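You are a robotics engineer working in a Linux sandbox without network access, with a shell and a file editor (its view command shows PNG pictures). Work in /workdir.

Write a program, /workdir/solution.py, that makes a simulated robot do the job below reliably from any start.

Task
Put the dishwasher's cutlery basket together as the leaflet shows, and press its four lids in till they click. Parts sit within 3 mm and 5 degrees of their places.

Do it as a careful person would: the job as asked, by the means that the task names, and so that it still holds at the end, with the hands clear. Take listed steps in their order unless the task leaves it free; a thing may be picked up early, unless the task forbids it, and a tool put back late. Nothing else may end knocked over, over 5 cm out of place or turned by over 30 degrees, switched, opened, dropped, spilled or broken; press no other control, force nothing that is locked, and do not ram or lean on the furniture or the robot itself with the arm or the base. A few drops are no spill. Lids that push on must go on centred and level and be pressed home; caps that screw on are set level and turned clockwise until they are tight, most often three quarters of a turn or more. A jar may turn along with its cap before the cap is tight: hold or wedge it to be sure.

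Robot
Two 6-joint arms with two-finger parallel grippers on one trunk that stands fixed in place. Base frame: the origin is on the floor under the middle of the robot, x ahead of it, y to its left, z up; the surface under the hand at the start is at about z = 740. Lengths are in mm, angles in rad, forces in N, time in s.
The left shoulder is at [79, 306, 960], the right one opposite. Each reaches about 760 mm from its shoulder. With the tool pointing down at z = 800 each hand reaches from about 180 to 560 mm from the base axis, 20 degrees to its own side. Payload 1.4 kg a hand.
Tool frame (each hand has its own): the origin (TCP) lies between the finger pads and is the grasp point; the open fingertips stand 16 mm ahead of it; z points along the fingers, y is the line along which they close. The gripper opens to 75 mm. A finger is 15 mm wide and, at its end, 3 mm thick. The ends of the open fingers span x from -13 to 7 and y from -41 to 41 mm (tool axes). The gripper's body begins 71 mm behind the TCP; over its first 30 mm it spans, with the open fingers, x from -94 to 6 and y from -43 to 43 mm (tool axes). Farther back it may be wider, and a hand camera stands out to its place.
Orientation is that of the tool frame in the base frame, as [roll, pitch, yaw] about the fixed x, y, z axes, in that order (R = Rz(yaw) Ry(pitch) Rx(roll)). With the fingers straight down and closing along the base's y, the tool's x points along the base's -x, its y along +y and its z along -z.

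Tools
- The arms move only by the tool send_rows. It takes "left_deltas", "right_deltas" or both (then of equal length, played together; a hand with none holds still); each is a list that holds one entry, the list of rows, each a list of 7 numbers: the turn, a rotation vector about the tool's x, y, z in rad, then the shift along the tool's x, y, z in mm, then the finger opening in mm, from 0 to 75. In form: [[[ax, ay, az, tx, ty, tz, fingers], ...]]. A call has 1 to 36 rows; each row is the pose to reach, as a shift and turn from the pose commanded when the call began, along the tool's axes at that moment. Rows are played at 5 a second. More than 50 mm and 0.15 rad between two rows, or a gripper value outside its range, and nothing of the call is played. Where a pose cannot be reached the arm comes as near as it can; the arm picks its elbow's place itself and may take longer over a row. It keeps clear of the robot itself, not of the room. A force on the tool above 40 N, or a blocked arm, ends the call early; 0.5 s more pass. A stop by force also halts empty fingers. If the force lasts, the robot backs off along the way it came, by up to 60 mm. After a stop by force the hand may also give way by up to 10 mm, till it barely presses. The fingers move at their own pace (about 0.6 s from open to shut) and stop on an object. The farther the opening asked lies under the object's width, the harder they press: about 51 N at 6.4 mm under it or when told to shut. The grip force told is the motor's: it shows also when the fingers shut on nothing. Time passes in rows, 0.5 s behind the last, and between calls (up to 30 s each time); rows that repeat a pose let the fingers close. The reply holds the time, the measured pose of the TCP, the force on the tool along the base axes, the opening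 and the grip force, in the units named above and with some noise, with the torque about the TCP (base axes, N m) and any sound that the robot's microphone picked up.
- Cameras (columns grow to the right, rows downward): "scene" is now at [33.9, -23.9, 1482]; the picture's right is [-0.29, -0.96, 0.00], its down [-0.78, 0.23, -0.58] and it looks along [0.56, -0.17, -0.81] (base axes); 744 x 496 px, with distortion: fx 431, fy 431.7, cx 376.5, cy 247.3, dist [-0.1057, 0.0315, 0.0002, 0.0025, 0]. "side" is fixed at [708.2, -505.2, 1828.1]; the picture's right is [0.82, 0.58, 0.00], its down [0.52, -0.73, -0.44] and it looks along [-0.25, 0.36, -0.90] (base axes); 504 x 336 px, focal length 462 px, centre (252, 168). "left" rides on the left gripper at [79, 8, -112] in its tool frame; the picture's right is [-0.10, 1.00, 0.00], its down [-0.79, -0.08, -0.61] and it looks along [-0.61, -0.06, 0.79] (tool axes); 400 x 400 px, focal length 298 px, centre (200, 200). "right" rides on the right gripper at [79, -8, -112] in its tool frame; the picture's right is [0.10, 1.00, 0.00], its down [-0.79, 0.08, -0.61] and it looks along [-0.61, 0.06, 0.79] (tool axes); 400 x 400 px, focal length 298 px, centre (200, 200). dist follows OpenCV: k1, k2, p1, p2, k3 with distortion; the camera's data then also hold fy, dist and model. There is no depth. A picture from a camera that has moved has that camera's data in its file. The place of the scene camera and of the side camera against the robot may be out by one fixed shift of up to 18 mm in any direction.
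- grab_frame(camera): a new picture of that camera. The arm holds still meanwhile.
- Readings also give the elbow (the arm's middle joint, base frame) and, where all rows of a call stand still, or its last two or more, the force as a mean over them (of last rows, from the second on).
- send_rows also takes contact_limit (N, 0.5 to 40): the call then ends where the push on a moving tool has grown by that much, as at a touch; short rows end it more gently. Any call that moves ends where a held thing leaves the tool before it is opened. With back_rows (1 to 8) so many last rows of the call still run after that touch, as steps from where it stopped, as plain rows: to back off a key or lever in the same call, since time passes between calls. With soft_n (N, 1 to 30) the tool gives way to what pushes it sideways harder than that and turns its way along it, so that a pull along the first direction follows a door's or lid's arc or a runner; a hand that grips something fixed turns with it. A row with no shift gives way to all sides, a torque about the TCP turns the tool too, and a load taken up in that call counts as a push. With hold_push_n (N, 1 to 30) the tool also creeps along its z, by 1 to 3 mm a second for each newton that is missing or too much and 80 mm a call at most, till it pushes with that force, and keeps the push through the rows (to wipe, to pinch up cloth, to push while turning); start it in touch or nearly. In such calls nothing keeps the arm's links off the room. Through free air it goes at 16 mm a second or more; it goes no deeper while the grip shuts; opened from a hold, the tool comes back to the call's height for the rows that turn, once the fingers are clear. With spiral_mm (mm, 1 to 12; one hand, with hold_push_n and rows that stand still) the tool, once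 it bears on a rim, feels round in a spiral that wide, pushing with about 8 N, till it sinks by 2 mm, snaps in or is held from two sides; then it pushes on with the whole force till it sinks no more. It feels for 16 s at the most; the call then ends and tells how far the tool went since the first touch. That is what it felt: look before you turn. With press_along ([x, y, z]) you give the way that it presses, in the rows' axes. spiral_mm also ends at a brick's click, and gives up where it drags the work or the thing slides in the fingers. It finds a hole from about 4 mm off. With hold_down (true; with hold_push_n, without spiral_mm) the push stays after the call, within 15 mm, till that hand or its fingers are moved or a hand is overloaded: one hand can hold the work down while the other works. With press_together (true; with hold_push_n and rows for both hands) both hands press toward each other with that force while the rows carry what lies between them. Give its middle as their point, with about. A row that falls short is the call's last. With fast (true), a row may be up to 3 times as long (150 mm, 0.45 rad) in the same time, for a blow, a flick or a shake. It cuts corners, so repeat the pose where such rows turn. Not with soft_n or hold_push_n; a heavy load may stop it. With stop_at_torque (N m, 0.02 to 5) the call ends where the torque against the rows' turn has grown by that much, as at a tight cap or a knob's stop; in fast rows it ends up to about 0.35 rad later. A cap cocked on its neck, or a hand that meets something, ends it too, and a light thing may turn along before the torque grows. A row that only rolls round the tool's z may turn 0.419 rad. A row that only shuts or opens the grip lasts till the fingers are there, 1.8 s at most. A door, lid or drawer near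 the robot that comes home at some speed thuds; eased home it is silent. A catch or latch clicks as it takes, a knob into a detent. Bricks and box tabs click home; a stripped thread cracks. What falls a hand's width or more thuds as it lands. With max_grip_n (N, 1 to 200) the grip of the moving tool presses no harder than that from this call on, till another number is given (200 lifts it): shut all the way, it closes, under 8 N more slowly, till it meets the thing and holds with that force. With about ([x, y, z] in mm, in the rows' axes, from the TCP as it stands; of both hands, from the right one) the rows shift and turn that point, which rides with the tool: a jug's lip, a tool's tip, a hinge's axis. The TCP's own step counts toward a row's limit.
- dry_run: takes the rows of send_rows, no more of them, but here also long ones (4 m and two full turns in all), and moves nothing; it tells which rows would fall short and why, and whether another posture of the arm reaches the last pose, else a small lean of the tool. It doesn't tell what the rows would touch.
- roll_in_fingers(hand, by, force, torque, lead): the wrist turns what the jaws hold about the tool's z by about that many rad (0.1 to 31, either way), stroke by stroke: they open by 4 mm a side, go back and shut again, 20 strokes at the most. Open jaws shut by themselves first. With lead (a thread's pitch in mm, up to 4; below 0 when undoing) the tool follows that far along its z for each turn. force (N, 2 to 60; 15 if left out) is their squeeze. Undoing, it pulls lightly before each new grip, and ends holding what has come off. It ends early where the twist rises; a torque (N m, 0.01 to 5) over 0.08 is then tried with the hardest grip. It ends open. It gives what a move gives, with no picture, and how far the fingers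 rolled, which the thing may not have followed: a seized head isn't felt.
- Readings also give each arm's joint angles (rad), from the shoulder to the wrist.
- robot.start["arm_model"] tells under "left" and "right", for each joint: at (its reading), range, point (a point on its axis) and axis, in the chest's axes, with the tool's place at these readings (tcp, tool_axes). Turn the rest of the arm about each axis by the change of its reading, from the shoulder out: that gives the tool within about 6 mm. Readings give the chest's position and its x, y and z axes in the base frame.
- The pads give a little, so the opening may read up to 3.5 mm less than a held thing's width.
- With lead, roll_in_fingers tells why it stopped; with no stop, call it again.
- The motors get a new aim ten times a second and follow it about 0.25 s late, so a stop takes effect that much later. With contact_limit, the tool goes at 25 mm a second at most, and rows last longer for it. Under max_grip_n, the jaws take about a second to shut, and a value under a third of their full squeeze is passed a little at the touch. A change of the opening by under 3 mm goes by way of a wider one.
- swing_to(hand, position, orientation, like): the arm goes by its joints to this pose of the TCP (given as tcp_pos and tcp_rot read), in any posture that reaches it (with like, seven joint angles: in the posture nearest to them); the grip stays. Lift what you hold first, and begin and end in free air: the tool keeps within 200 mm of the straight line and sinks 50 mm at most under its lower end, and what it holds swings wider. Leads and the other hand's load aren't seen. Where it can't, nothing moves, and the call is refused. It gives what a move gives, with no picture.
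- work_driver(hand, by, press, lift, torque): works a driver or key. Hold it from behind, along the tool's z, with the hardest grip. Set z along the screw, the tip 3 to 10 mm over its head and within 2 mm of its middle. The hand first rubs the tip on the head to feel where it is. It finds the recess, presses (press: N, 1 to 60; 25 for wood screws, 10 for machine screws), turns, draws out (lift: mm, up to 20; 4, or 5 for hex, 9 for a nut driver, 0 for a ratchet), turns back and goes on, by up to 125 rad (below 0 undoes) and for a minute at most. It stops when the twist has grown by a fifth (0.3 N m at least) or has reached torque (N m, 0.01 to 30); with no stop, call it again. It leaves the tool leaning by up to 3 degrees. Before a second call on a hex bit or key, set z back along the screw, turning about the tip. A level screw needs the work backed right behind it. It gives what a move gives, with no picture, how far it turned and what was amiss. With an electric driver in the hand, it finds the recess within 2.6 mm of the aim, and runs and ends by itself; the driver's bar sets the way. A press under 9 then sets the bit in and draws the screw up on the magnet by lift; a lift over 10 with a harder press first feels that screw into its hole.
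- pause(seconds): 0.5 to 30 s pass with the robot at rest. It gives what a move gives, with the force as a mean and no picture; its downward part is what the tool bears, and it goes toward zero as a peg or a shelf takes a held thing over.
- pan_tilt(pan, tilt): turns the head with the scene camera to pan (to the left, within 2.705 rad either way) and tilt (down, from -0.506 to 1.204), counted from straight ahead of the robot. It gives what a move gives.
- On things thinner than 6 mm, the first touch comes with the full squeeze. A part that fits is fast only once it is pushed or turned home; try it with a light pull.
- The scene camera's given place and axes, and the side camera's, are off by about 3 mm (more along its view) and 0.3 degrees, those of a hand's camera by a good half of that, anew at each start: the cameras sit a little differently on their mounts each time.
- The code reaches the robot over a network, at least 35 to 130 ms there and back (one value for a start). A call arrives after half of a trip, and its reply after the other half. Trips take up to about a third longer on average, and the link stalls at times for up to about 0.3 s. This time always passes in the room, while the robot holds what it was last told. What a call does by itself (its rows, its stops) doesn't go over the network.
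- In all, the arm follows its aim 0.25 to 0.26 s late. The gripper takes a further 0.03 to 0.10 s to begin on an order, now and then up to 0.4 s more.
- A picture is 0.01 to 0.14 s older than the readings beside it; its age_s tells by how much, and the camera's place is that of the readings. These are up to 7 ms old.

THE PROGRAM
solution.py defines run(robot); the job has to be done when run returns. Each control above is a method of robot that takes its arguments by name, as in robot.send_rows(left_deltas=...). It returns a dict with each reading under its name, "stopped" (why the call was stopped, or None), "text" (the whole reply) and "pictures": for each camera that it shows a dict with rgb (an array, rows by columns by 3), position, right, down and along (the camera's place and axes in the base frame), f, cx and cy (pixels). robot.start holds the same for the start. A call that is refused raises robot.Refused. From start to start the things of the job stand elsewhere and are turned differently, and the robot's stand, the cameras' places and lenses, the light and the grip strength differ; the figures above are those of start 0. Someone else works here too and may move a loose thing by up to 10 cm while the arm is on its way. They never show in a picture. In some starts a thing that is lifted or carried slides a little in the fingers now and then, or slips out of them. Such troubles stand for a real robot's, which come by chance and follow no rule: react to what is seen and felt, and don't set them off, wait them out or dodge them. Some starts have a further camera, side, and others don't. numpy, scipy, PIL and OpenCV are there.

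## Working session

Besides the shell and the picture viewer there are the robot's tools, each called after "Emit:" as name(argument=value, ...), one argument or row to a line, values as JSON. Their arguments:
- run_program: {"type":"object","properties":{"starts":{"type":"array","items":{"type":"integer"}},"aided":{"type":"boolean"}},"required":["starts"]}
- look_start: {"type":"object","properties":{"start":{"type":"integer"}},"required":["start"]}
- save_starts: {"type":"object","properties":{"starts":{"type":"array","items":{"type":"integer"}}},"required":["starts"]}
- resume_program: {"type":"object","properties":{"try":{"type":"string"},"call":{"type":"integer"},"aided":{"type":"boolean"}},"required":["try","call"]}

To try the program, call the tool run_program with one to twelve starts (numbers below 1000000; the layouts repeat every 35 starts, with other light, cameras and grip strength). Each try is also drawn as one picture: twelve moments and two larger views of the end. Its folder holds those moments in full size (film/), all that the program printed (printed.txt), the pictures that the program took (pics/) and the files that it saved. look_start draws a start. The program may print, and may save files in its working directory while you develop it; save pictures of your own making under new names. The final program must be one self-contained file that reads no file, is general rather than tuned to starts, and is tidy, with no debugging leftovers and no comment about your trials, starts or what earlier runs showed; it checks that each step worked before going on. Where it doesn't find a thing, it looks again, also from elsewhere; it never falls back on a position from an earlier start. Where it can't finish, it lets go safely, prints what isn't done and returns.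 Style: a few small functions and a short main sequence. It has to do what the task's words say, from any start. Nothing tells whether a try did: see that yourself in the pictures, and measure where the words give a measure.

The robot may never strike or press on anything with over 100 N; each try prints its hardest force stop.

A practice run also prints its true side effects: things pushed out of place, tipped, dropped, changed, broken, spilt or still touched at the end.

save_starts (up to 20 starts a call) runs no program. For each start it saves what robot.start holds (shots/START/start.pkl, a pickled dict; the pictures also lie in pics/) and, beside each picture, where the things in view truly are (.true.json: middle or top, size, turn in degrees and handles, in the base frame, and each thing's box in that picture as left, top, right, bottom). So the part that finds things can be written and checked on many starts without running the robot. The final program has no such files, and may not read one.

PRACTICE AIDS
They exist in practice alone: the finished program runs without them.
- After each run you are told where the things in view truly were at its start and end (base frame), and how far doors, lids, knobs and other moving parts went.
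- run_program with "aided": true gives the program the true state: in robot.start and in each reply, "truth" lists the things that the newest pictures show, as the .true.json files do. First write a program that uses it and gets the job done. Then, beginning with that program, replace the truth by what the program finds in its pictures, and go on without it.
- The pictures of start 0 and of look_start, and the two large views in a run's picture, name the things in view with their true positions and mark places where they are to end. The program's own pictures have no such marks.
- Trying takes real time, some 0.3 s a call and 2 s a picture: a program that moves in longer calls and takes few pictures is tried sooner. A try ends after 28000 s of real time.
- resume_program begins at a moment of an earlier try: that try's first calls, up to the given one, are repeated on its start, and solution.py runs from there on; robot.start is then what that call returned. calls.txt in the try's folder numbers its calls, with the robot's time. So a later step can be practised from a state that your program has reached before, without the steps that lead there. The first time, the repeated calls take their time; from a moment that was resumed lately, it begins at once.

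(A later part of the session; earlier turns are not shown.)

```bash
cd /workdir && ls && wc -l src/* && cat final.sh build.sh
```

```text
__pycache__
build.sh
cl.py
core.py
dev.py
devtools.py
ev.sh
ex.py
exp1.py
exp2.py
exp3.py
exp4.py
exp5.py
exp6.py
exp7.py
exp8.py
exp9.py
fake.py
final.sh
fk.sh
fk2.sh
fl.py
geo.py
jl.py
jl2.py
kin.py
lay.py
lg.sh
mont.py
mp.py
old
pics
r41.sh
res.sh
runs
shapes.py
shots
sl.py
solution.py
sr.py
src
st.py
start0
sub.py
sv.py
t1.py
t10.py
t11.py
t12.py
t13.py
t14.py
t15.py
t16.py
t17.py
t18.py
t19.py
t2.py
t20.py
t21.py
t22.py
t23.py
t24.py
t25.py
t26.py
t27.py
t28.py
t29.py
t3.py
t30.py
t31.py
t32.py
t33.py
t34.py
t4.py
t40.py
t41.py
t42.py
t43.py
t5.py
t6.py
t7.py
t8.py
t9.py
tl.sh
truth.json
up.py
v
vis.py
    5 src/0_doc.txt
   88 src/a_geometry.py
  138 src/b_parts.py
  181 src/c_vision.py
  199 src/d_arm.py
  142 src/e_cell.py
  142 src/f_find.py
  534 src/g_job.py
   98 src/h_main.py
 1527 total
#!/bin/bash
# final build: no debugging lines
cd /workdir; (cat src/0_doc.txt; cat src/[a-z]_*.py | grep -v '#DBG') > solution.py; python3 -m py_compile solution.py && grep -n "LOG\|SHOW\|JOINTS\|fmt(\|open(" solution.py; wc -l solution.py
#!/bin/bash
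# usage: build.sh [extra files]
cd /workdir; cat src/[a-z]_*.py "$@" > solution.py; python3 -m py_compile solution.py
```

```bash
cd /workdir && cat src/0_doc.txt src/a_geometry.py src/b_parts.py src/c_vision.py
```

```text
"""Puts the cutlery basket together: three dividers, then the handle, then four lids pressed in till they click.

The parts are found and followed by fitting their edges to the pictures of the hand cameras. A Kalman filter takes from
these fits where the things stand, how a part lies in the fingers, and by how much the arms' readings are off.
"""
import collections
import contextlib
import functools
import itertools
import re

import cv2
import numpy as np
from scipy.linalg import block_diag
from scipy.ndimage import gaussian_filter1d, maximum_filter
from scipy.spatial.distance import cdist
from scipy.spatial.transform import Rotation

TABLE = 740.0
DEG = np.pi / 180


# ---------------------------------------------------------------- poses (4 x 4 matrices, singly or stacked)

def shift(x=0.0, y=0.0, z=0.0):
    T = np.tile(np.eye(4), np.broadcast(x, y, z).shape + (1, 1))
    T[..., 0, 3], T[..., 1, 3], T[..., 2, 3] = x, y, z
    return T


def turn(axis, angle):
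    i, j = ('xyz'.index(axis) + 1) % 3, ('xyz'.index(axis) + 2) % 3
    T = np.tile(np.eye(4), np.shape(angle) + (1, 1))
    T[..., i, i], T[..., i, j], T[..., j, i], T[..., j, j] = np.cos(angle), -np.sin(angle), np.sin(angle), np.cos(angle)
    return T


def twist(x):
    T = shift(*np.moveaxis(np.asarray(x)[..., 3:], -1, 0))
    T[..., :3, :3] = Rotation.from_rotvec(np.reshape(x, (-1, 6))[:, :3]).as_matrix().reshape(*T.shape[:-2], 3, 3)
    return T


def untwist(T):
    return np.concatenate([Rotation.from_matrix(T[..., :3, :3]).as_rotvec(), T[..., :3, 3]], -1)


def inv(T):
    return np.linalg.inv(T)


def apply(T, points):
    return np.asarray(points, float) @ np.swapaxes(T[..., :3, :3], -1, -2) + (T[..., None, :3, 3] if T.ndim > 2 else T[:3, 3])


def upright(T):
    """The pose on the table that is nearest to T."""
    return shift(*T[:2, 3], TABLE) @ turn('z', np.arctan2(T[1, 0], T[0, 0]))


def downward(heading, lean):
    """Tool axes with the fingers down, the hand facing along heading and the tips leaning forward."""
    return turn('z', heading) @ turn('y', np.pi - np.asarray(lean))


# ---------------------------------------------------------------- arm kinematics

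UPPER, FORE, CRANK, WRIST = 264.0, 252.2, 0.24, 74.0
FLANGE = shift(44, 0, 166.3)
STIFFNESS = np.array([80, 80, 80, 10, 10, 10])  # N m per rad
LOW, HIGH = np.array([-2.5, -1.53, 0.3, -1.536, -1.536, -2.059]), np.array([2.5, 2.06, 3.05, 1.536, 1.536, 2.059])


def forward(q):
    """Tool pose, seen from the shoulder, at joint angles q."""
    q = np.moveaxis(q, -1, 0)
    return (turn('z', q[0]) @ shift(x=20) @ turn('y', q[1]) @ shift(z=UPPER) @ turn('y', q[2] - CRANK) @ shift(z=FORE)
            @ turn('y', q[3] + CRANK) @ shift(z=WRIST) @ turn('x', q[4]) @ turn('z', q[5]) @ FLANGE)


def backward(T):
    """Joint angles for a tool pose seen from the shoulder, and the room (rad) left to the nearest limit."""
    wrist = T @ inv(FLANGE)
    pan = np.arctan2(wrist[..., 1, 3], wrist[..., 0, 3])
    M = turn('z', -pan) @ wrist
    pitch = np.arctan2(M[..., 0, 2], M[..., 2, 2]) % (2 * np.pi)
    out, up = M[..., 0, 3] - 20 - WRIST * np.sin(pitch), M[..., 2, 3] - WRIST * np.cos(pitch)
    cosine = (out ** 2 + up ** 2 - UPPER ** 2 - FORE ** 2) / (2 * UPPER * FORE)
    bend = np.arccos(np.clip(cosine, -1, 1))
    lift = np.arctan2(out, up) - np.arctan2(FORE * np.sin(bend), UPPER + FORE * np.cos(bend))
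    q = np.stack([pan, lift, bend + CRANK, pitch - lift - bend - CRANK, -np.arcsin(np.clip(M[..., 1, 2], -1, 1)),
                  np.arctan2(M[..., 1, 0], M[..., 1, 1])], -1)
    return q, np.minimum(np.minimum(q - LOW, HIGH - q).min(-1), 0.995 - cosine)


# ---------------------------------------------------------------- the parts, built of boxes about the middle of their underside

def box(x, y, z):
    return np.sort(np.array([x, y, z], float).T, axis=0)


def lattice(x, y, z, cells, bar=2.6, frame=4.0):
    whole, bars = box(x, y, z), []
    for axis in np.flatnonzero(cells):
        lo, hi = whole[:, axis]
        middles = np.linspace(lo + frame, hi - frame, cells[axis] + 1)[1:-1]
        for span in [(lo, lo + frame), (hi - frame, hi)] + [(m - bar / 2, m + bar / 2) for m in middles]:
            bars.append(whole.copy())
            bars[-1][:, axis] = span
    return bars


def mirrored(boxes, *axes):
    for axis in axes:
        boxes = boxes + [np.sort(b * (1 - 2 * np.eye(3)[axis]), axis=0) for b in boxes]
    return boxes


def pinch(x, y, z, heading, leans):
    """Tool poses with the fingertips at a point of a part."""
    return shift(x, y, z) @ downward(heading * DEG, np.array(leans) * DEG) @ shift(z=-16)


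def both_ways(poses):
    """Every part looks the same when turned half round."""
    return (np.asarray(poses)[..., None, :, :] @ turn('z', np.array([0, np.pi]))).reshape(-1, 4, 4)


class Kind:
    """Fine boxes for seeing, coarse ones for keeping clear, ways to hold it, the seats that it offers, and shifts that look much alike."""

    def __init__(self, name, boxes, solids, grips=(), widths=(), seats=(), repeats=()):
        self.name, self.boxes, self.solids, self.grips, self.seats = name, boxes, solids, np.array(grips), seats
        self.widths = widths  # between fingers that close along its x, y or z
        self.half, self.middle = np.max(solids, (0, 1)) * (1, 1, 0), np.mean(solids[0], 0)
        self.repeats = [np.eye(4)] + [shift(*sign * np.array(step)) for step in repeats for sign in (-1, 1)]


PLATE, MESH = (-1.5, 1.5), [(9.5, 0, 0), (0, 0, 9.5)]
DIVIDER = Kind('divider',
               lattice((-51.5, 51.5), PLATE, (0, 41), (10, 0, 3)) + mirrored(lattice((2.5, 51.5), PLATE, (41, 83), (4, 0, 4)), 0),
               [box((-51.5, 51.5), PLATE, (0, 83))], pinch(-18, 0, 56, 0, range(5, 31, 5)), (49, 3), repeats=MESH)
HANDLE = Kind('handle',
              lattice((-97.5, 97.5), PLATE, (43, 92), (20, 0, 4)) + [box((-39, 39), (-4.5, 4.5), (122, 133.5))]
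              + mirrored(lattice((2.5, 46.75), PLATE, (0, 43), (4, 0, 4)) + lattice((51.75, 97.5), PLATE, (0, 43), (4, 0, 4))
                         + [box((28, 36), PLATE, (92, 122))], 0),
              [box((-97.5, 97.5), PLATE, (0, 92)), box((-39, 39), (-5, 5), (92, 134))],
              pinch(-75, 0, 66, 0, (20, 25, 30)), (0, 3, 11.5), repeats=MESH)
PLATES = DIVIDER, HANDLE
LID = Kind('lid', lattice((-45.5, 45.5), (-24.4, 24.4), (0, 8), (6, 1, 0)) + [box((-3.25, 3.25), (-12, 12), (8, 22))]
           + mirrored([box((-45.5, 45.5), (5.45, 8.2), (1.4, 6.6))], 1),
           [box((-45.5, 45.5), (-24.5, 24.5), (0, 8)), box((-3.25, 3.25), (-12, 12), (8, 22))],
           [*pinch(0, 6, 11.5, 90, (5, 13, 21)), *pinch(0, -6, 11.5, 90, (22, 30))], (6.5, 24))
RACK = Kind('rack', [box((-40, 40), (-62, 62), (0, 6))] + mirrored([box((-40, 40), y, (6, 22)) for y in ((2, 38), (42, 62))], 1),
            [box((-40, 40), (-62, 62), (0, 22))], seats=[(DIVIDER, shift(0, y, 6)) for y in (-40, 0, 40)], repeats=[(0, 40, 0)])
STAND = Kind('stand', [box((-80, 80), (-22, 22), (0, 6))] + mirrored([box((-80, 80), (2, 22), (6, 22))], 1),
             [box((-80, 80), (-22, 22), (0, 22))], seats=[(HANDLE, shift(z=6))])
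BASKET = Kind('basket',
              lattice((-101, 101), (-55, 55), (0, 3), (24, 13, 0))
              + mirrored(lattice((-101, 101), (52.5, 55), (3, 83), (20, 0, 7)) + [box((-101, 101), (52.5, 55), (83, 95))], 1)
              + mirrored(lattice((98.5, 101), (-52.5, 52.5), (3, 83), (0, 10, 7)) + [box((98.5, 101), (-55, 55), (83, 95))], 0)
              + mirrored([box((2.1, 4.6), (48, 52.5), (3, 92)), box((44.65, 47.15), (48, 52.5), (3, 83)),
                          box((51.35, 53.85), (48, 52.5), (3, 83)), box((94, 98.5), (2.1, 4.6), (3, 83)),
                          box((4.6, 20), (48.5, 52.5), (82, 86)), box((94.5, 98.5), (20, 52.5), (82, 86))], 0, 1),
              mirrored([box((-101, 101), (52.5, 55), (0, 95)), box((98.5, 101), (-55, 55), (0, 95))], 0, 1),
              [grip for side in (-1, 1) for at in ((-74, side * 53.75, 83, 0), (side * 99.75, -14, 87, 90))
               for grip in pinch(*at, (10, 20, 30))], (2.5, 2.5),
              [(DIVIDER, shift(x, 0, 3) @ turn('z', np.pi / 2)) for x in (-49.25, 0, 49.25)] + [(HANDLE, shift(z=3))]
              + [(LID, shift(x, y, 87)) for x in (-51.5, 51.5) for y in (-27, 27)], [(49.25, 0, 0)])


STEP, PIECE = 1.5, 20.0


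class Shape:
    """A kind with some of its seats filled: its boxes, and points along their edges, grouped in short pieces."""

    def __init__(self, kind, filled):
        bodies = [(kind, np.eye(4))] + [kind.seats[i] for i in filled]
        self.boxes, self.solids = (np.vstack([np.sort(apply(T, getattr(k, name)), axis=1) for k, T in bodies]) for name in ('boxes', 'solids'))
        self.points = np.vstack([apply(T, edges(k)[0]) for k, T in bodies])
        self.tangent, self.u, self.v = np.concatenate([edges(k)[1] @ T[:3, :3].T for k, T in bodies], 1)
        self.piece = np.concatenate([edges(k)[2] * 9 + i for i, (k, _) in enumerate(bodies)])
        self.long = np.bincount(self.piece)[self.piece] * STEP > .88 * PIECE
        self.skin = np.vstack([edge_points(b, 8.0)[:, :3] for b in self.solids])


@functools.cache
def edges(kind):
    """Points on a kind's outer edges; the edge's direction and its faces' normals at each; the piece that it belongs to."""
    rows = np.unique(np.vstack([edge_points(b, STEP) for b in kind.boxes]), axis=0)
    tangent, u, v = (np.eye(3)[(rows[:, 3].astype(int) + i) % 3] for i in range(3))
    u, v, keep = u * rows[:, 4:5], v * rows[:, 5:6], np.ones(len(rows), bool)
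    for probe in rows[:, :3] + .1 * np.array([u + v, u - v, v - u]):
        for b in kind.boxes:
            keep &= ~((probe > b[0]) & (probe < b[1])).all(1)
    key = np.c_[np.where(tangent > 0, np.round(rows[:, :3] / PIECE), rows[:, :3]), rows[:, 3:]][keep]
    return rows[keep, :3], np.array([tangent, u, v])[:, keep], np.unique(key, axis=0, return_inverse=True)[1].ravel()


def edge_points(b, step):
    """Rows of x, y, z, the edge's axis and the outward signs of its two faces."""
    rows = []
    for axis, side_j, side_k in itertools.product(range(3), (0, 1), (0, 1)):
        j, k = (axis + 1) % 3, (axis + 2) % 3
        ticks = (np.arange(np.ceil(b[0, axis] / step - .3), np.floor(b[1, axis] / step - .7) + 1) + .5) * step
        rows.append(np.tile([0., 0, 0, axis, 2 * side_j - 1, 2 * side_k - 1], (len(ticks), 1)))
        rows[-1][:, axis], rows[-1][:, j], rows[-1][:, k] = ticks, b[side_j, j], b[side_k, k]
    return np.vstack(rows)


@functools.cache
def shape_of(kind, filled=frozenset()):
    return Shape(kind, filled)


def finger(opening, side):
    """Points on the four long edges of a finger, in the tool frame."""
    return np.array([(x, side * (opening / 2 + y), 16 - h) for h in range(0, 76, 5) for x in (5, -3 - 1.1 * h) for y in (0, 3 + .3 * h)])


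@functools.cache
def hand(opening):
    bodies = (box((-94, 6), (-43, 43), (-101, -71)), box((65, 108), (-25, 25), (-140, -106)), box((-84, -4), (-40, 40), (-200, -150)))
    return np.vstack([finger(opening, 1), finger(opening, -1)] + [edge_points(b, 14.0)[:, :3] for b in bodies])


def gap(points, boxes):
    """The least distance from a set of points (or from each of several sets) to some boxes."""
    points = points[..., None, :]
    return np.sqrt(((points - np.clip(points, boxes[:, 0], boxes[:, 1])) ** 2).sum(-1).min((-1, -2)))


# ---------------------------------------------------------------- seeing: the parts' edges are fitted to the hand cameras' pictures

def hidden(boxes, eye, points):
    slope = (1 / (points - eye + 1e-9)).astype(np.float32)
    corners = (boxes - eye).astype(np.float32)
    enter = np.zeros((len(points), len(boxes)), np.float32)
    leave = np.ones_like(enter)
    for axis in range(3):
        a, b = np.outer(slope[:, axis], corners[:, 0, axis]), np.outer(slope[:, axis], corners[:, 1, axis])
        enter, leave = np.maximum(enter, np.minimum(a, b)), np.minimum(leave, np.maximum(a, b))
    return (enter < leave).any(1)


class View:
    """A hand camera's picture, with the arm's joint readings at that time. All poses here are in that hand's tool frame."""

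    def __init__(self, picture, arm):
        self.rgb, self.arm, self.q, self.mount = picture['rgb'], arm, arm.q, arm.mount
        self.focal, self.centre = picture['f'], np.array([picture['cx'], picture['cy']]) - .5
        light = np.log(self.rgb.astype(np.float32) + 15)
        grey = cv2.GaussianBlur(light.mean(2), (0, 0), .6)
        tint = cv2.GaussianBlur(light[..., 0] - light[..., 2], (0, 0), .8) * 1.5
        slope = np.dstack([cv2.Sobel(plane, cv2.CV_32F, dx, 1 - dx, ksize=1) for plane in (grey, tint) for dx in (1, 0)])
        energy = cv2.GaussianBlur((slope ** 2).sum(2), (0, 0), 2.5)
        self.free = np.ones(grey.shape, np.uint8)
        self.free[int(self.project([[6, 0, -62]])[0, 1]):] = 0
        for side in (-1, 1):
            cv2.fillConvexPoly(self.free, cv2.convexHull(self.project(finger(arm.width, side)).astype(np.int32)), 0)
        self.free = cv2.erode(self.free, np.ones((7, 7), np.uint8), borderValue=0)
        self.slope = slope / np.sqrt(energy + .03 ** 2)[..., None] * self.free[..., None]
        blue = cv2.morphologyEx(cv2.GaussianBlur(-tint, (0, 0), 1), cv2.MORPH_CLOSE, np.ones((13, 13), np.uint8))
        self.grey, self.busy = grey, np.clip(np.log(cv2.erode(energy, np.ones((7, 7), np.uint8)) / .09 ** 2 + 1e-9), -1, 1)
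        bars = cv2.GaussianBlur(cv2.morphologyEx(light.max(2), cv2.MORPH_OPEN, np.ones((9, 9), np.uint8)), (0, 0), 1)
        cues = (blue - .2) / .15, (np.percentile(bars[self.free > 0], 70) - bars) / .25 - 1
        self.blue, self.dark = np.minimum(np.clip(cues, -1, 1), 2 * cv2.GaussianBlur(self.busy, (0, 0), 3) + 1)

    def tool(self, x=None):
        return self.arm.pose(x, self.q)

    def relative(self, thing):
        """A thing's pose in this view, as a function of the belief."""
        return lambda x: inv(self.tool(x)) @ thing.pose(x)

    def share(self, thing):
        """How much of a thing lies within the picture."""
        return self.sees(apply(inv(self.tool()) @ thing.pose(), thing.shape.skin)).mean()

    def broadside(self, thing):
        """How squarely a plate faces the camera, from 0 to 1."""
        eye = (inv(thing.pose()) @ self.tool() @ self.mount)[:3, 3]
        return abs(eye[1]) / np.linalg.norm(eye) if thing.kind in PLATES else 1.0

    def project(self, points):
        local = apply(inv(self.mount), points)
        return local[..., :2] / np.maximum(local[..., 2:], 1) * self.focal + self.centre

    def sees(self, points):
        pixel = np.clip(np.round(self.project(points)), 0, np.array(self.free.shape[::-1]) - 1).astype(int)
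        return self.free[pixel[..., 1], pixel[..., 0]] > 0

    def visible(self, shape, T, others=()):
        """Which edge points show, with other (shape, pose) pairs in the way."""
        eye = self.mount[:3, 3]
        to_eye = apply(inv(T), eye) - shape.points
        points = apply(T, shape.points + .05 * (shape.u + shape.v))
        shown = (((to_eye * shape.u).sum(1) > 0) | ((to_eye * shape.v).sum(1) > 0)) & self.sees(points)
        for body, place in [*others, (shape, T)]:
            local_eye, local = apply(inv(place), eye), apply(inv(place), points)
            behind = shown & hidden(np.array([[body.boxes.min((0, 1)), body.boxes.max((0, 1))]]), local_eye, local)
            shown[behind] = ~hidden(body.boxes, local_eye, local[behind])
        return np.flatnonzero(shown)

    def profiles(self, shape, T, shown, reach):
        """Per piece of edge: contrast against sideways offset, that offset's rate with the pose, and a weight."""
        shown = shown[np.argsort(shape.piece[shown], kind='stable')]
        points = shape.points[shown]
        pixel = self.project(apply(T, points))
        along = (self.project(apply(T, points + .1 * shape.tangent[shown])) - pixel) * 10 * STEP
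        length = np.linalg.norm(along, axis=1) + 1e-9
        normal = (along[:, ::-1] * [-1, 1] / length[:, None]).astype(np.float32)
        rate = ((self.project(apply(T @ twist(np.eye(6) * 1e-4), points)) - pixel) * normal).sum(2).T * 1e4
        offsets = np.arange(-reach, reach + .1, .5, dtype=np.float32)
        found = cv2.remap(self.slope, pixel[:, None].astype(np.float32) + offsets[:, None] * normal[:, None], None, cv2.INTER_LINEAR)
        across = found[..., 0::2] * normal[:, None, :1] + found[..., 1::2] * normal[:, None, 1:]
        starts = np.flatnonzero(np.diff(shape.piece[shown], prepend=-1))
        share = (length / np.repeat(np.add.reduceat(length, starts), np.diff(starts, append=len(length)))).astype(np.float32)
        strength = np.minimum((np.add.reduceat(across * share[:, None, None], starts) ** 2).sum(2), 2)
        strength -= gaussian_filter1d(strength, 8, axis=1, mode='reflect')
        cell = tuple(np.clip(pixel[:, ::-1], 0, np.array(self.free.shape) - 1).astype(int).T)
        crowd = np.zeros(self.free.shape, np.float32)
        np.add.at(crowd, cell, length)
        weight = np.add.reduceat(length / np.maximum(cv2.GaussianBlur(crowd, (0, 0), 2)[cell] * 5, 1), starts) / 30
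        return strength, np.add.reduceat(rate * share[:, None], starts), weight


def climb(profiles, spread, start, x, blurs, keep):
    """Lets a swarm of pose changes x climb the edge profiles; gives the best distinct ones with their scores."""
    strength, rate, weight = profiles
    rate, weight = (rate @ spread).astype(np.float32), weight.astype(np.float32)
    reach, base = (strength.shape[1] - 1) / 4, np.arange(len(weight), dtype=np.int32) * strength.shape[1]

    def judge(x):
        at = np.clip(2 * (x.astype(np.float32) @ rate.T + reach), 0, 4 * reach - .01)
        index = at.astype(np.int32)
        at -= index
        index += base
        value = (smooth[index] * (1 - at) + smooth[index + 1] * at) @ weight - .5 * ((x + start) ** 2).sum(1)
        return value, ((slope[index] * (1 - at) + slope[index + 1] * at) * weight) @ rate - (x + start)

    for blur in blurs:
        smooth = gaussian_filter1d(strength, 2 * blur + .1, axis=1, mode='constant')
        slope = np.gradient(smooth, .5, axis=1)
        curve = np.abs(np.gradient(slope, .5, axis=1)).mean(1) @ weight / weight.sum()
        smooth, slope = smooth.ravel(), slope.ravel()
        solve, gain = inv((rate.T * weight) @ rate * curve + np.eye(6)), np.ones((len(x), 1))
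        score, uphill = judge(x)
        for _ in range(7):
            trial = x + gain * (uphill @ solve)
            new_score, new_uphill = judge(trial)
            better = (new_score > score)[:, None]
            x, uphill, gain = np.where(better, trial, x), np.where(better, new_uphill, uphill), gain * np.where(better, 1.5, .3)
            score = np.maximum(score, new_score)
        best = np.argsort(-score)[:max(len(x) // 2, keep)]
        x, score = x[best], score[best]
    picks = []
    for i in range(len(x)):
        if len(picks) < keep and (np.abs((x[picks] - x[i]) @ rate.T).mean(1) > .7).all():
            picks.append(i)
    return start + x[picks], score[picks]


def fingertip_offset(views):
    """By how many pixels the shut fingertips stand off their place in some views."""
    grey, shifts = np.max([view.grey for view in views], 0), np.mgrid[-12:12:.25, -12:12:.25].reshape(2, -1).T

    def light(out):
        outline = [(5.7, side * (1.5 + .2 * h + out), 16 - h) for side in (-1, 1) for h in range(1, 21)]
        outline += [(5.7 + out, y, 16 + out) for y in np.linspace(-1, 1, 12)]
        return cv2.remap(grey, (views[0].project(outline) + shifts[:, None]).astype(np.float32), None, cv2.INTER_CUBIC).sum(1)
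    return shifts[np.argmax(light(.4) - light(-.4))]


Fit = collections.namedtuple('Fit', 'pose score quality noise')


def fit(view, shape, guess, cov, others, random):
    """The pose near guess (whose error has covariance cov) at which the shape's edges best match the picture."""
    spread, zero = np.linalg.cholesky(cov), np.zeros(6)

    def polish(x, shown, size, count):
        profiles = view.profiles(shape, guess @ twist(spread @ x), shown, 10)
        rate = profiles[1] @ spread
        steps = random.normal(size=(count, 6)) @ np.linalg.cholesky(inv(rate.T @ rate / len(rate) * 6 / size ** 2 + np.eye(6))).T
        steps[0] = 0
        xs, scores = climb(profiles, spread, x, steps, (.6, .3, 0), 1)
        return scores[0], xs[0], profiles

    shown, starts = view.visible(shape, guess, others), [zero]
    outline = shown[shape.long[shown]]
    if len(outline) > 20:
        scatter = np.median(np.linalg.norm(view.profiles(shape, guess, outline, 1)[1] @ spread, axis=1))
        profiles = view.profiles(shape, guess, outline, int(np.clip(3 * scatter + 5, 8, 60)))
        for blurs in ((3, 1.5, .7), (1.5, .7)):
            starts += list(climb(profiles, spread, zero, random.normal(size=(300, 6)), blurs, 3)[0])
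    if len(shown) > 20:
        x = max((polish(x, shown, 3, 60) for x in starts), key=lambda result: result[0])[1]
        shown = view.visible(shape, guess @ twist(spread @ x), others)
    if len(shown) <= 20:
        return Fit(guess, 0.0, 0.0, cov)
    score, x, (_, rate, weight) = polish(polish(x, shown, 3, 100)[1], shown, .5, 4)
    noise = inv((rate.T * weight) @ rate * min(1, 20 / weight.sum()) + inv(doubt(30, 100)))
    return Fit(guess @ twist(spread @ x), score, score / weight.sum(), noise)


def doubt(degrees, mm, about=(0, 0, 0)):
    """Covariance of a pose that may be turned (about a point) and shifted by so much along each axis."""
    spread = np.diag(np.r_[np.ones(3) * degrees * DEG, np.ones(3) * mm])
    spread[3:, :3] = np.cross(about, spread[:3, :3]).T
    return spread @ spread.T
```

```bash
cd /workdir && cat src/d_arm.py src/e_cell.py
```

```text
# ---------------------------------------------------------------- what is believed about the arms' errors and the things' places

class Belief:
    """A Kalman filter over rows of six numbers: each corrects a pose or an arm's joint readings."""

    def __init__(self):
        self.x, self.cov = np.zeros((0, 6)), np.zeros((0, 0))

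    def add(self, cov):
        self.x, self.cov = np.vstack([self.x, np.zeros(6)]), block_diag(self.cov, cov)
        return len(self.x) - 1

    def loosen(self, row, cov, forget=False):
        span = slice(6 * row, 6 * row + 6)
        if forget:
            self.x[row] = self.cov[span] = self.cov[:, span] = 0
        self.cov[span, span] += cov

    def predict(self, model, x):
        nudged = x + np.eye(x.size).reshape(-1, *x.shape) * 1e-5
        return model(x), untwist(inv(model(x)) @ model(nudged)).T * 1e5

    def absorb(self, model, seen, noise):
        x = self.x
        for _ in range(3):
            pose, rate = self.predict(model, x)
            gain = self.cov @ rate.T @ inv(rate @ self.cov @ rate.T + noise)
            x = self.x + (gain @ (untwist(inv(pose) @ seen) + rate @ (x - self.x).ravel())).reshape(-1, 6)
        cov = self.cov - gain @ rate @ self.cov
        self.x, self.cov = x, (cov + cov.T) / 2


class Thing:
    """A thing on the table. Only a plate that has fallen may be off level."""

    def __init__(self, belief, kind, filled=()):
        self.belief, self.kind, self.filled = belief, kind, frozenset(filled)
        self.origin, self.row = np.eye(4), belief.add(doubt(1, 1))

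    def put(self, place, degrees=10, mm=30):
        self.origin = place if self.kind in PLATES else upright(place)
        self.loosen(degrees, mm, forget=True)

    def loosen(self, degrees, mm, forget=False):
        cov = doubt(degrees, mm, self.kind.middle) if self.kind in PLATES else doubt([.05, .05, degrees], [mm, mm, .1])
        self.belief.loosen(self.row, cov, forget)

    def pose(self, x=None):
        return self.origin @ twist((self.belief.x if x is None else x)[..., self.row, :])

    @property
    def shape(self):
        return shape_of(self.kind, self.filled)


class Load:
    """A part in a hand. Its row of the belief tells how it has slid, in the tool frame."""

    def __init__(self, arm, part, grip, bound_for):
        self.arm, self.part, self.kind, self.shape = arm, part, part.kind, shape_of(part.kind)
        self.origin, self.row, self.bound_for, self.tries = inv(grip), arm.load_row, bound_for, 0
        arm.belief.loosen(self.row, doubt([.4, 1, .4], [.7, .3, .7]), forget=True)

    def loosen(self, degrees, mm):
        self.arm.belief.loosen(self.row, doubt([.1, degrees, .1], np.array([1, 0, 1]) * mm + (0, .1, 0)))

    def pose(self, x=None):
        return self.arm.pose(x) @ twist((self.arm.belief.x if x is None else x)[..., self.row, :]) @ self.origin

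    @property
    def grip(self):
        return inv(self.pose()) @ self.arm.pose()

    def slid(self, *amounts):
        """The part's poses, from where it is believed to be, after sliding down in the fingers by so many times 10 degrees and mm."""
        return self.grip @ twist(np.outer(amounts, (0, 10 * DEG, 0, 0, 0, 10))) @ inv(self.grip)


# ---------------------------------------------------------------- an arm

EMPTY = .9  # mm: fingers nearer together than this hold nothing


class Trouble(Exception):
    pass


def between(a, b, step=8.0):
    """Poses on the straight way from a (left out) to b."""
    way = untwist(inv(a) @ b)
    count = int(max(np.linalg.norm(way[3:]) / step, np.linalg.norm(way[:3]) / step * 200)) + 1
    return a @ twist(np.outer(np.arange(1, count + 1) / count, way))


def apart(a, b):
    """The distance (mm) and the angle (degrees) between two poses."""
    cosine = ((a[..., :3, :3] * b[..., :3, :3]).sum((-1, -2)) - 1) / 2
    return np.linalg.norm((a - b)[..., :3, 3], axis=-1), np.arccos(np.clip(cosine, -1, 1)) / DEG


class Arm:
    def __init__(self, robot, belief, name, side):
        self.robot, self.belief, self.name, self.side = robot, belief, name, side
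        self.shoulder = shift(*robot.start['chest position']) @ shift(60, 300 * side)
        self.rows = [belief.add(doubt(.1, 2)), belief.add(np.eye(6) * .035 ** 2), belief.add(doubt(.4, 2.5))]
        self.lag, self.bias = np.array([3.3, 12.5, 7, 5, 6.3, 5]) / 1000, np.array([0, -1, -3, 0, 0, 0]) / 1000
        self.opening, self.clicked, self.load, self.load_row = 75.0, False, None, belief.add(doubt(1, 1))
        self.read(robot.start)
        self.aim, self.unsure = self.q, 0.0  # the robot's aim is not told, and is unsure after a call that was cut short
        picture = robot.start['pictures'][name]
        self.mount = inv(self.shoulder @ forward(self.q)) @ shift(*picture['position'])
        self.mount[:3, :3] = self.mount[:3, :3] @ Rotation.from_matrix(np.c_[picture['right'], picture['down'], picture['along']]).as_matrix()

    def read(self, reply):
        tool = shift(*reply[self.name + '_tcp_pos'])
        tool[:3, :3] = Rotation.from_euler('xyz', reply[self.name + '_tcp_rot']).as_matrix()
        self.reply, self.q, self.width = reply, backward(inv(self.shoulder) @ tool)[0], reply[self.name + '_grip_width']
        self.clicked |= bool(re.search('heard:.*(snap|click)', reply['text']))

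    def pose(self, x=None, q=None):
        """Where the tool truly is at the joint readings q."""
        base, joints, tool = np.moveaxis((self.belief.x if x is None else x)[..., self.rows, :], -2, 0)
        return self.shoulder @ twist(base) @ forward((self.q if q is None else q) + joints) @ twist(tool)

    def solve(self, poses):
        base, joints, tool = self.belief.x[self.rows]
        q, room = backward(inv(self.shoulder @ twist(base)) @ poses @ inv(twist(tool)))
        return q - joints, room

    def send(self, aims):
        """Plays joint aims as rows; tells whether all of them were played."""
        poses = [self.shoulder @ forward(self.aim)]
        for pose in self.shoulder @ forward(aims):
            mm, degrees = apart(poses[-1], pose)
            poses += list(between(poses[-1], pose, 25)) if mm > 48 or degrees > 8.4 else [pose]
        for first in range(0, len(poses) - 1, 36):
            deltas = untwist(inv(poses[first]) @ np.array(poses[first + 1:first + 37]))
            self.read(self.robot.send_rows(**{self.name + '_deltas': [[[*map(float, row), float(self.opening)] for row in deltas]]}))
            cut_short = bool(self.reply['stopped']) or 'out of reach' in self.reply['text']
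            self.aim, self.unsure = (self.q, 1.0) if cut_short else (aims[-1], self.unsure)
            if self.load and self.width < EMPTY:
                raise Trouble(f'the {self.load.kind.name} slipped out of the {self.name} hand')
            if cut_short:
                return False
        return True

    def follow(self, path, push=None):
        """Follows joint angles, leading each joint by its friction. In free air that lead is learnt; in touch the load is pushed down (N)."""
        path = np.clip(np.vstack([path, path[-1]]), LOW + .03, HIGH - .03)
        self.belief.loosen(self.rows[1], np.eye(6) * (.0005 ** 2 + .004 ** 2 * np.abs(path[-1] - self.q).max()))
        if push:
            heights = (self.pose(q=self.q + np.eye(7, 6, -1) * 1e-5) @ inv(self.load.grip))[:, 2, 3]
            path = path - (heights[1:] - heights[0]) * 100 * push / STIFFNESS
        steps = np.diff(np.vstack([self.q, path]), axis=0) / .002
        ways = np.array(list(itertools.accumulate(steps, lambda way, step: np.clip(way + step, -1, 1), initial=np.zeros(6)))[1:])
        before = self.q, self.aim  #DBG
        done = self.send(path + self.bias + self.lag * ways)
        JOINTS(self.name, *before, path, ways[-1], self.aim, self.q, push, self.load is not None)  #DBG
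        if done and push is None:
            self.aim, self.unsure = self.aim + self.unsure * (self.q - path[-1]), self.unsure / 2
            short = np.clip(path[-1] - self.q, -.01, .01) * np.abs(ways[-1])
            self.lag, self.bias = np.clip(self.lag + .1 * short * ways[-1], .002, .02), np.clip(self.bias + .1 * short, -.02, .02)
        return done

    def path(self, poses, step=8.0):
        """Joint angles along straight lines through some poses."""
        path, room = self.solve(np.vstack([between(a, b, step) for a, b in zip(poses, poses[1:])]))
        if room[-1] < 0:
            raise Trouble('a pose is out of reach')
        return path

    def line(self, *goals, step=8.0, push=None):
        return self.follow(self.path([self.pose(), *goals], step), push)

    def settle(self, goal, mm=1.0, step=8.0):
        for _ in range(3):
            self.line(goal, step=step)
            if apart(self.pose(), goal)[0] < mm:
                break

    def rise(self, mm):
        """Straight up, as far as the arm reaches."""
        path, room = self.solve(between(self.pose(), shift(z=mm) @ self.pose(), 12))
        path = path[np.cumprod(room > .02) > 0]
        if len(path):
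            self.follow(path)

    def fingers(self, opening):
        self.opening = opening
        self.send(np.array([self.aim] * 3))

    def align(self, views):
        """Corrects the camera's place on the hand by where the shut fingertips show."""
        self.mount[:3, 3] -= self.mount[:3, :2] @ fingertip_offset(views) * apply(inv(self.mount), (5.7, 0, 16))[2] / views[0].focal

    def look(self):
        return View(self.robot.grab_frame(camera=self.name)['pictures'][self.name], self)


# ---------------------------------------------------------------- the work cell: both arms and the things on the table

BEAM = [box((0, 158), (-450, 450), (TABLE, 862))]
BODY = shape_of(Kind('robot', BEAM, BEAM + mirrored([box((0, 125), (245, 355), (862, 1020))], 1)))
ROOM = np.vstack([BODY.solids, [box((-2000, 2000), (-2000, 2000), (0, TABLE))]])
WHOLE_HAND = np.array([box((-100, 110), (-50, 50), (-260, 16))])
LIKENESS = {BASKET: (.17, .16), RACK: (.4, .28), STAND: (.33, .23), LID: (.42, .3), DIVIDER: (.3, .22), HANDLE: (.3, .22)}  # near, far


class Cell:
    def __init__(self, robot):
        self.belief, self.things, self.area, self.setbacks, self.failed = Belief(), [], None, 0, []
        self.arms = [Arm(robot, self.belief, 'left', 1), Arm(robot, self.belief, 'right', -1)]
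        self.missing = [Thing(self.belief, *entry) for entry in [(BASKET,), (RACK, (0, 1, 2)), (STAND, (0,))] + [(LID,)] * 4]
        self.basket = self.missing[0]

    def all(self, kind):
        return [thing for thing in self.things if thing.kind is kind]

    def other(self, arm):
        return self.arms[1 - self.arms.index(arm)]

    def whim(self, *shape):
        """Random numbers that grow with each setback, so that a plan that failed gives way to others."""
        return self.setbacks * np.random.default_rng(self.setbacks).random(shape)

    def clearance(self, points, but=()):
        return np.min([gap(points, ROOM)] + [gap(apply(inv(t.pose()), points), t.shape.solids) for t in self.things if t not in but], 0)

    def leeway(self, arm, tools, opening, but=()):
        """The hand's least clearance at some poses. The robot judges its own body by the readings, and keeps a margin from it."""
        as_read = arm.shoulder @ forward(arm.solve(tools)[0])
        margin = max(8 - 2 * self.setbacks, -3)
        return min(self.clearance(apply(tools, hand(opening)), but).min(), gap(apply(as_read, hand(opening)), BODY.solids).min() - margin)

    def route(self, arm, pose):
        """Joint angles to a pose, in an arc that clears everything if there is one; and by how much it keeps its distance."""
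        goal, room = arm.solve(pose)
        if room < 0:
            raise Trouble('a pose is out of reach')
        other, length = self.other(arm), apart(arm.pose(), pose)[0]
        body = np.vstack([hand(arm.opening), *(apply(inv(arm.load.grip) @ arm.load.slid(0, 1), arm.load.shape.skin) if arm.load else ())])
        time = np.linspace(0, 1, int(max(np.abs(goal - arm.q).max() / .085, length / 30)) + 4)
        share, best = time ** 2 * (3 - 2 * time), (None, -np.inf)
        for arc in (0, 0), (.08, 0), (.16, 0), (0, .2), (.25, 0), (0, .4), (.35, 0), (.2, .3), (0, .6), (.5, 0), (.3, .5), (.3, -.3):
            path = np.clip(arm.q + np.outer(share, goal - arm.q) - np.outer(np.sin(np.pi * time), (0, *arc, 0, 0, 0)), LOW, HIGH)
            points = apply(arm.pose(q=path), body)
            gaps = np.minimum(self.clearance(points), gap(apply(inv(other.pose()), points), WHOLE_HAND))
            spare = (gaps - np.minimum(35, np.minimum(gaps[0] + .2 * length * share, gaps[-1] + .2 * length * (1 - share)))).min()
            best = max(best, (path[1:], spare), key=lambda pair: pair[1])
            if spare > -3:
                break
        return best

    def travel(self, arm, *goals, roughly=False):
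        """Goes by the joints to the first goal, and straight on to the others."""
        path, spare = self.route(arm, goals[0])
        if spare < -10:
            arm.rise(60)
            path, spare = self.route(arm, goals[0])
        LOG('travel', arm.name, fmt(goals[0]), 'spare', round(spare, 1))  #DBG
        if not arm.follow(np.vstack([path] + ([arm.path(goals, 15)] if goals[1:] else []))) and not roughly:
            raise Trouble(f'the {arm.name} arm was stopped on its way')

    def descend(self, arm, goal):
        """Comes to a pose from above, by way of the highest point over it that is within reach."""
        above = [shift(z=z) @ goal @ turn('y', -lean * DEG) for z in (55, 40, 25) for lean in (0, 8)]
        self.travel(arm, *[pose for pose in above if arm.solve(pose)[1] > .05][:1], goal)

    def park(self, arm):
        home = shift(260, 400 * arm.side, 1000) @ downward(0, 0)
        if apart(arm.pose(), home)[0] > 60:
            self.travel(arm, home)

    def vantage(self, arm, point, distance, facing):
        """An easy and free pose from which the camera sees a point past the fingers, if possible along a given line."""
        point, other = np.asarray(point, float), self.other(arm)
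        ahead = np.arctan2(*(point - arm.shoulder[:3, 3])[1::-1])
        swing, lean, far = (grid.ravel() for grid in np.meshgrid(np.arange(-75, 76, 15), np.arange(-10, 46, 5), np.arange(.7, 1.25, .1)))
        ray = np.array([-.4, 0, .917])
        tools = shift(*point) @ downward(ahead + swing * DEG, lean * DEG) @ shift(*-(arm.mount[:3, 3] + np.outer(far * distance, ray)).T)
        room = arm.solve(tools)[1]
        merit = 2 * np.minimum(room, .2) - np.abs(far - 1) - np.abs(swing) / 400 - np.abs(lean - 10) / 150
        if facing is not None:
            merit += 1.5 * np.abs(tools[:, :3, :3] @ ray @ facing)
        for i in np.argsort(-merit):
            points = apply(tools[i], hand(arm.opening))
            if (room[i] > .05 and points[:, 2].min() > TABLE + 160 and self.clearance(points) > 45
                    and gap(apply(inv(other.pose()), points), WHOLE_HAND) > 60 and self.route(arm, tools[i])[1] > -10):
                return tools[i]

    def glance(self, arm, point, distance, facing=None):
        """A view of a point from a vantage; None if the arm has none."""
        if not arm.load:
            arm.opening = 0.0
        tool = self.vantage(arm, point, distance, facing)
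        if tool is not None:
            self.travel(arm, tool, roughly=True)
            return arm.look()

    def match(self, view, thing, tries=1, starts=(np.eye(4),)):
        """Fits a thing from some starts about its believed pose; each further try sets out from near the best fit so far."""
        guess, rate = self.belief.predict(view.relative(thing), self.belief.x)
        bodies = self.things + [arm.load for arm in self.arms if arm.load]
        others = [(body.shape, inv(view.tool()) @ body.pose()) for body in bodies if body is not thing] + [(BODY, inv(view.tool()))]
        cov, random = 2 * rate @ self.belief.cov @ rate.T + doubt(.3, 1), np.random.default_rng(0)
        found = max((fit(view, thing.shape, guess @ start, cov, others, random) for start in starts), key=lambda each: each.score)
        for jump in random.multivariate_normal(np.zeros(6), cov / 2, tries - 1):
            found = max(found, fit(view, thing.shape, found.pose @ twist(jump), cov, others, random), key=lambda each: each.score)
        SHOW(self, view.arm, view, thing, found, view.relative(thing))  #DBG
        return found

    def see(self, view, thing, *search):
        """Corrects the belief by a view of a thing; tells whether the thing was there."""
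        found = self.match(view, thing, *search)
        there = found.quality > LIKENESS[thing.kind][int(apart(view.mount, found.pose)[0] > 330)] and found.score > (4 if thing.kind in PLATES else 8)
        if there:
            self.belief.absorb(view.relative(thing), found.pose, found.noise + doubt(.1, .3))
        return there

    def confirm(self, arm, thing):
        thing.loosen(*((2, 6) if thing.kind is LID else (.3, .7)))
        view = arm.look()
        if not self.see(view, thing, 3 if thing.kind is LID else 1) and not self.see(view, thing, 4):
            self.lose(thing)
        return view

    def approach(self, arm, thing, goal):
        """Comes to a pose over a thing and checks that the thing is there, and not one slot farther on; gives the view."""
        self.descend(arm, goal)
        view = self.confirm(arm, thing)
        if thing.kind.repeats[1:] and apart(view.tool() @ self.match(view, thing, 1, thing.kind.repeats).pose, thing.pose())[0] > 30:
            self.lose(thing)
        return view

    def lose(self, thing, why='is not where it was'):
        if thing in self.things and (thing.filled or thing.kind not in (RACK, STAND)):
            self.things.remove(thing)
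            self.missing.append(thing)
        raise Trouble(f'the {thing.kind.name} {why}')
```

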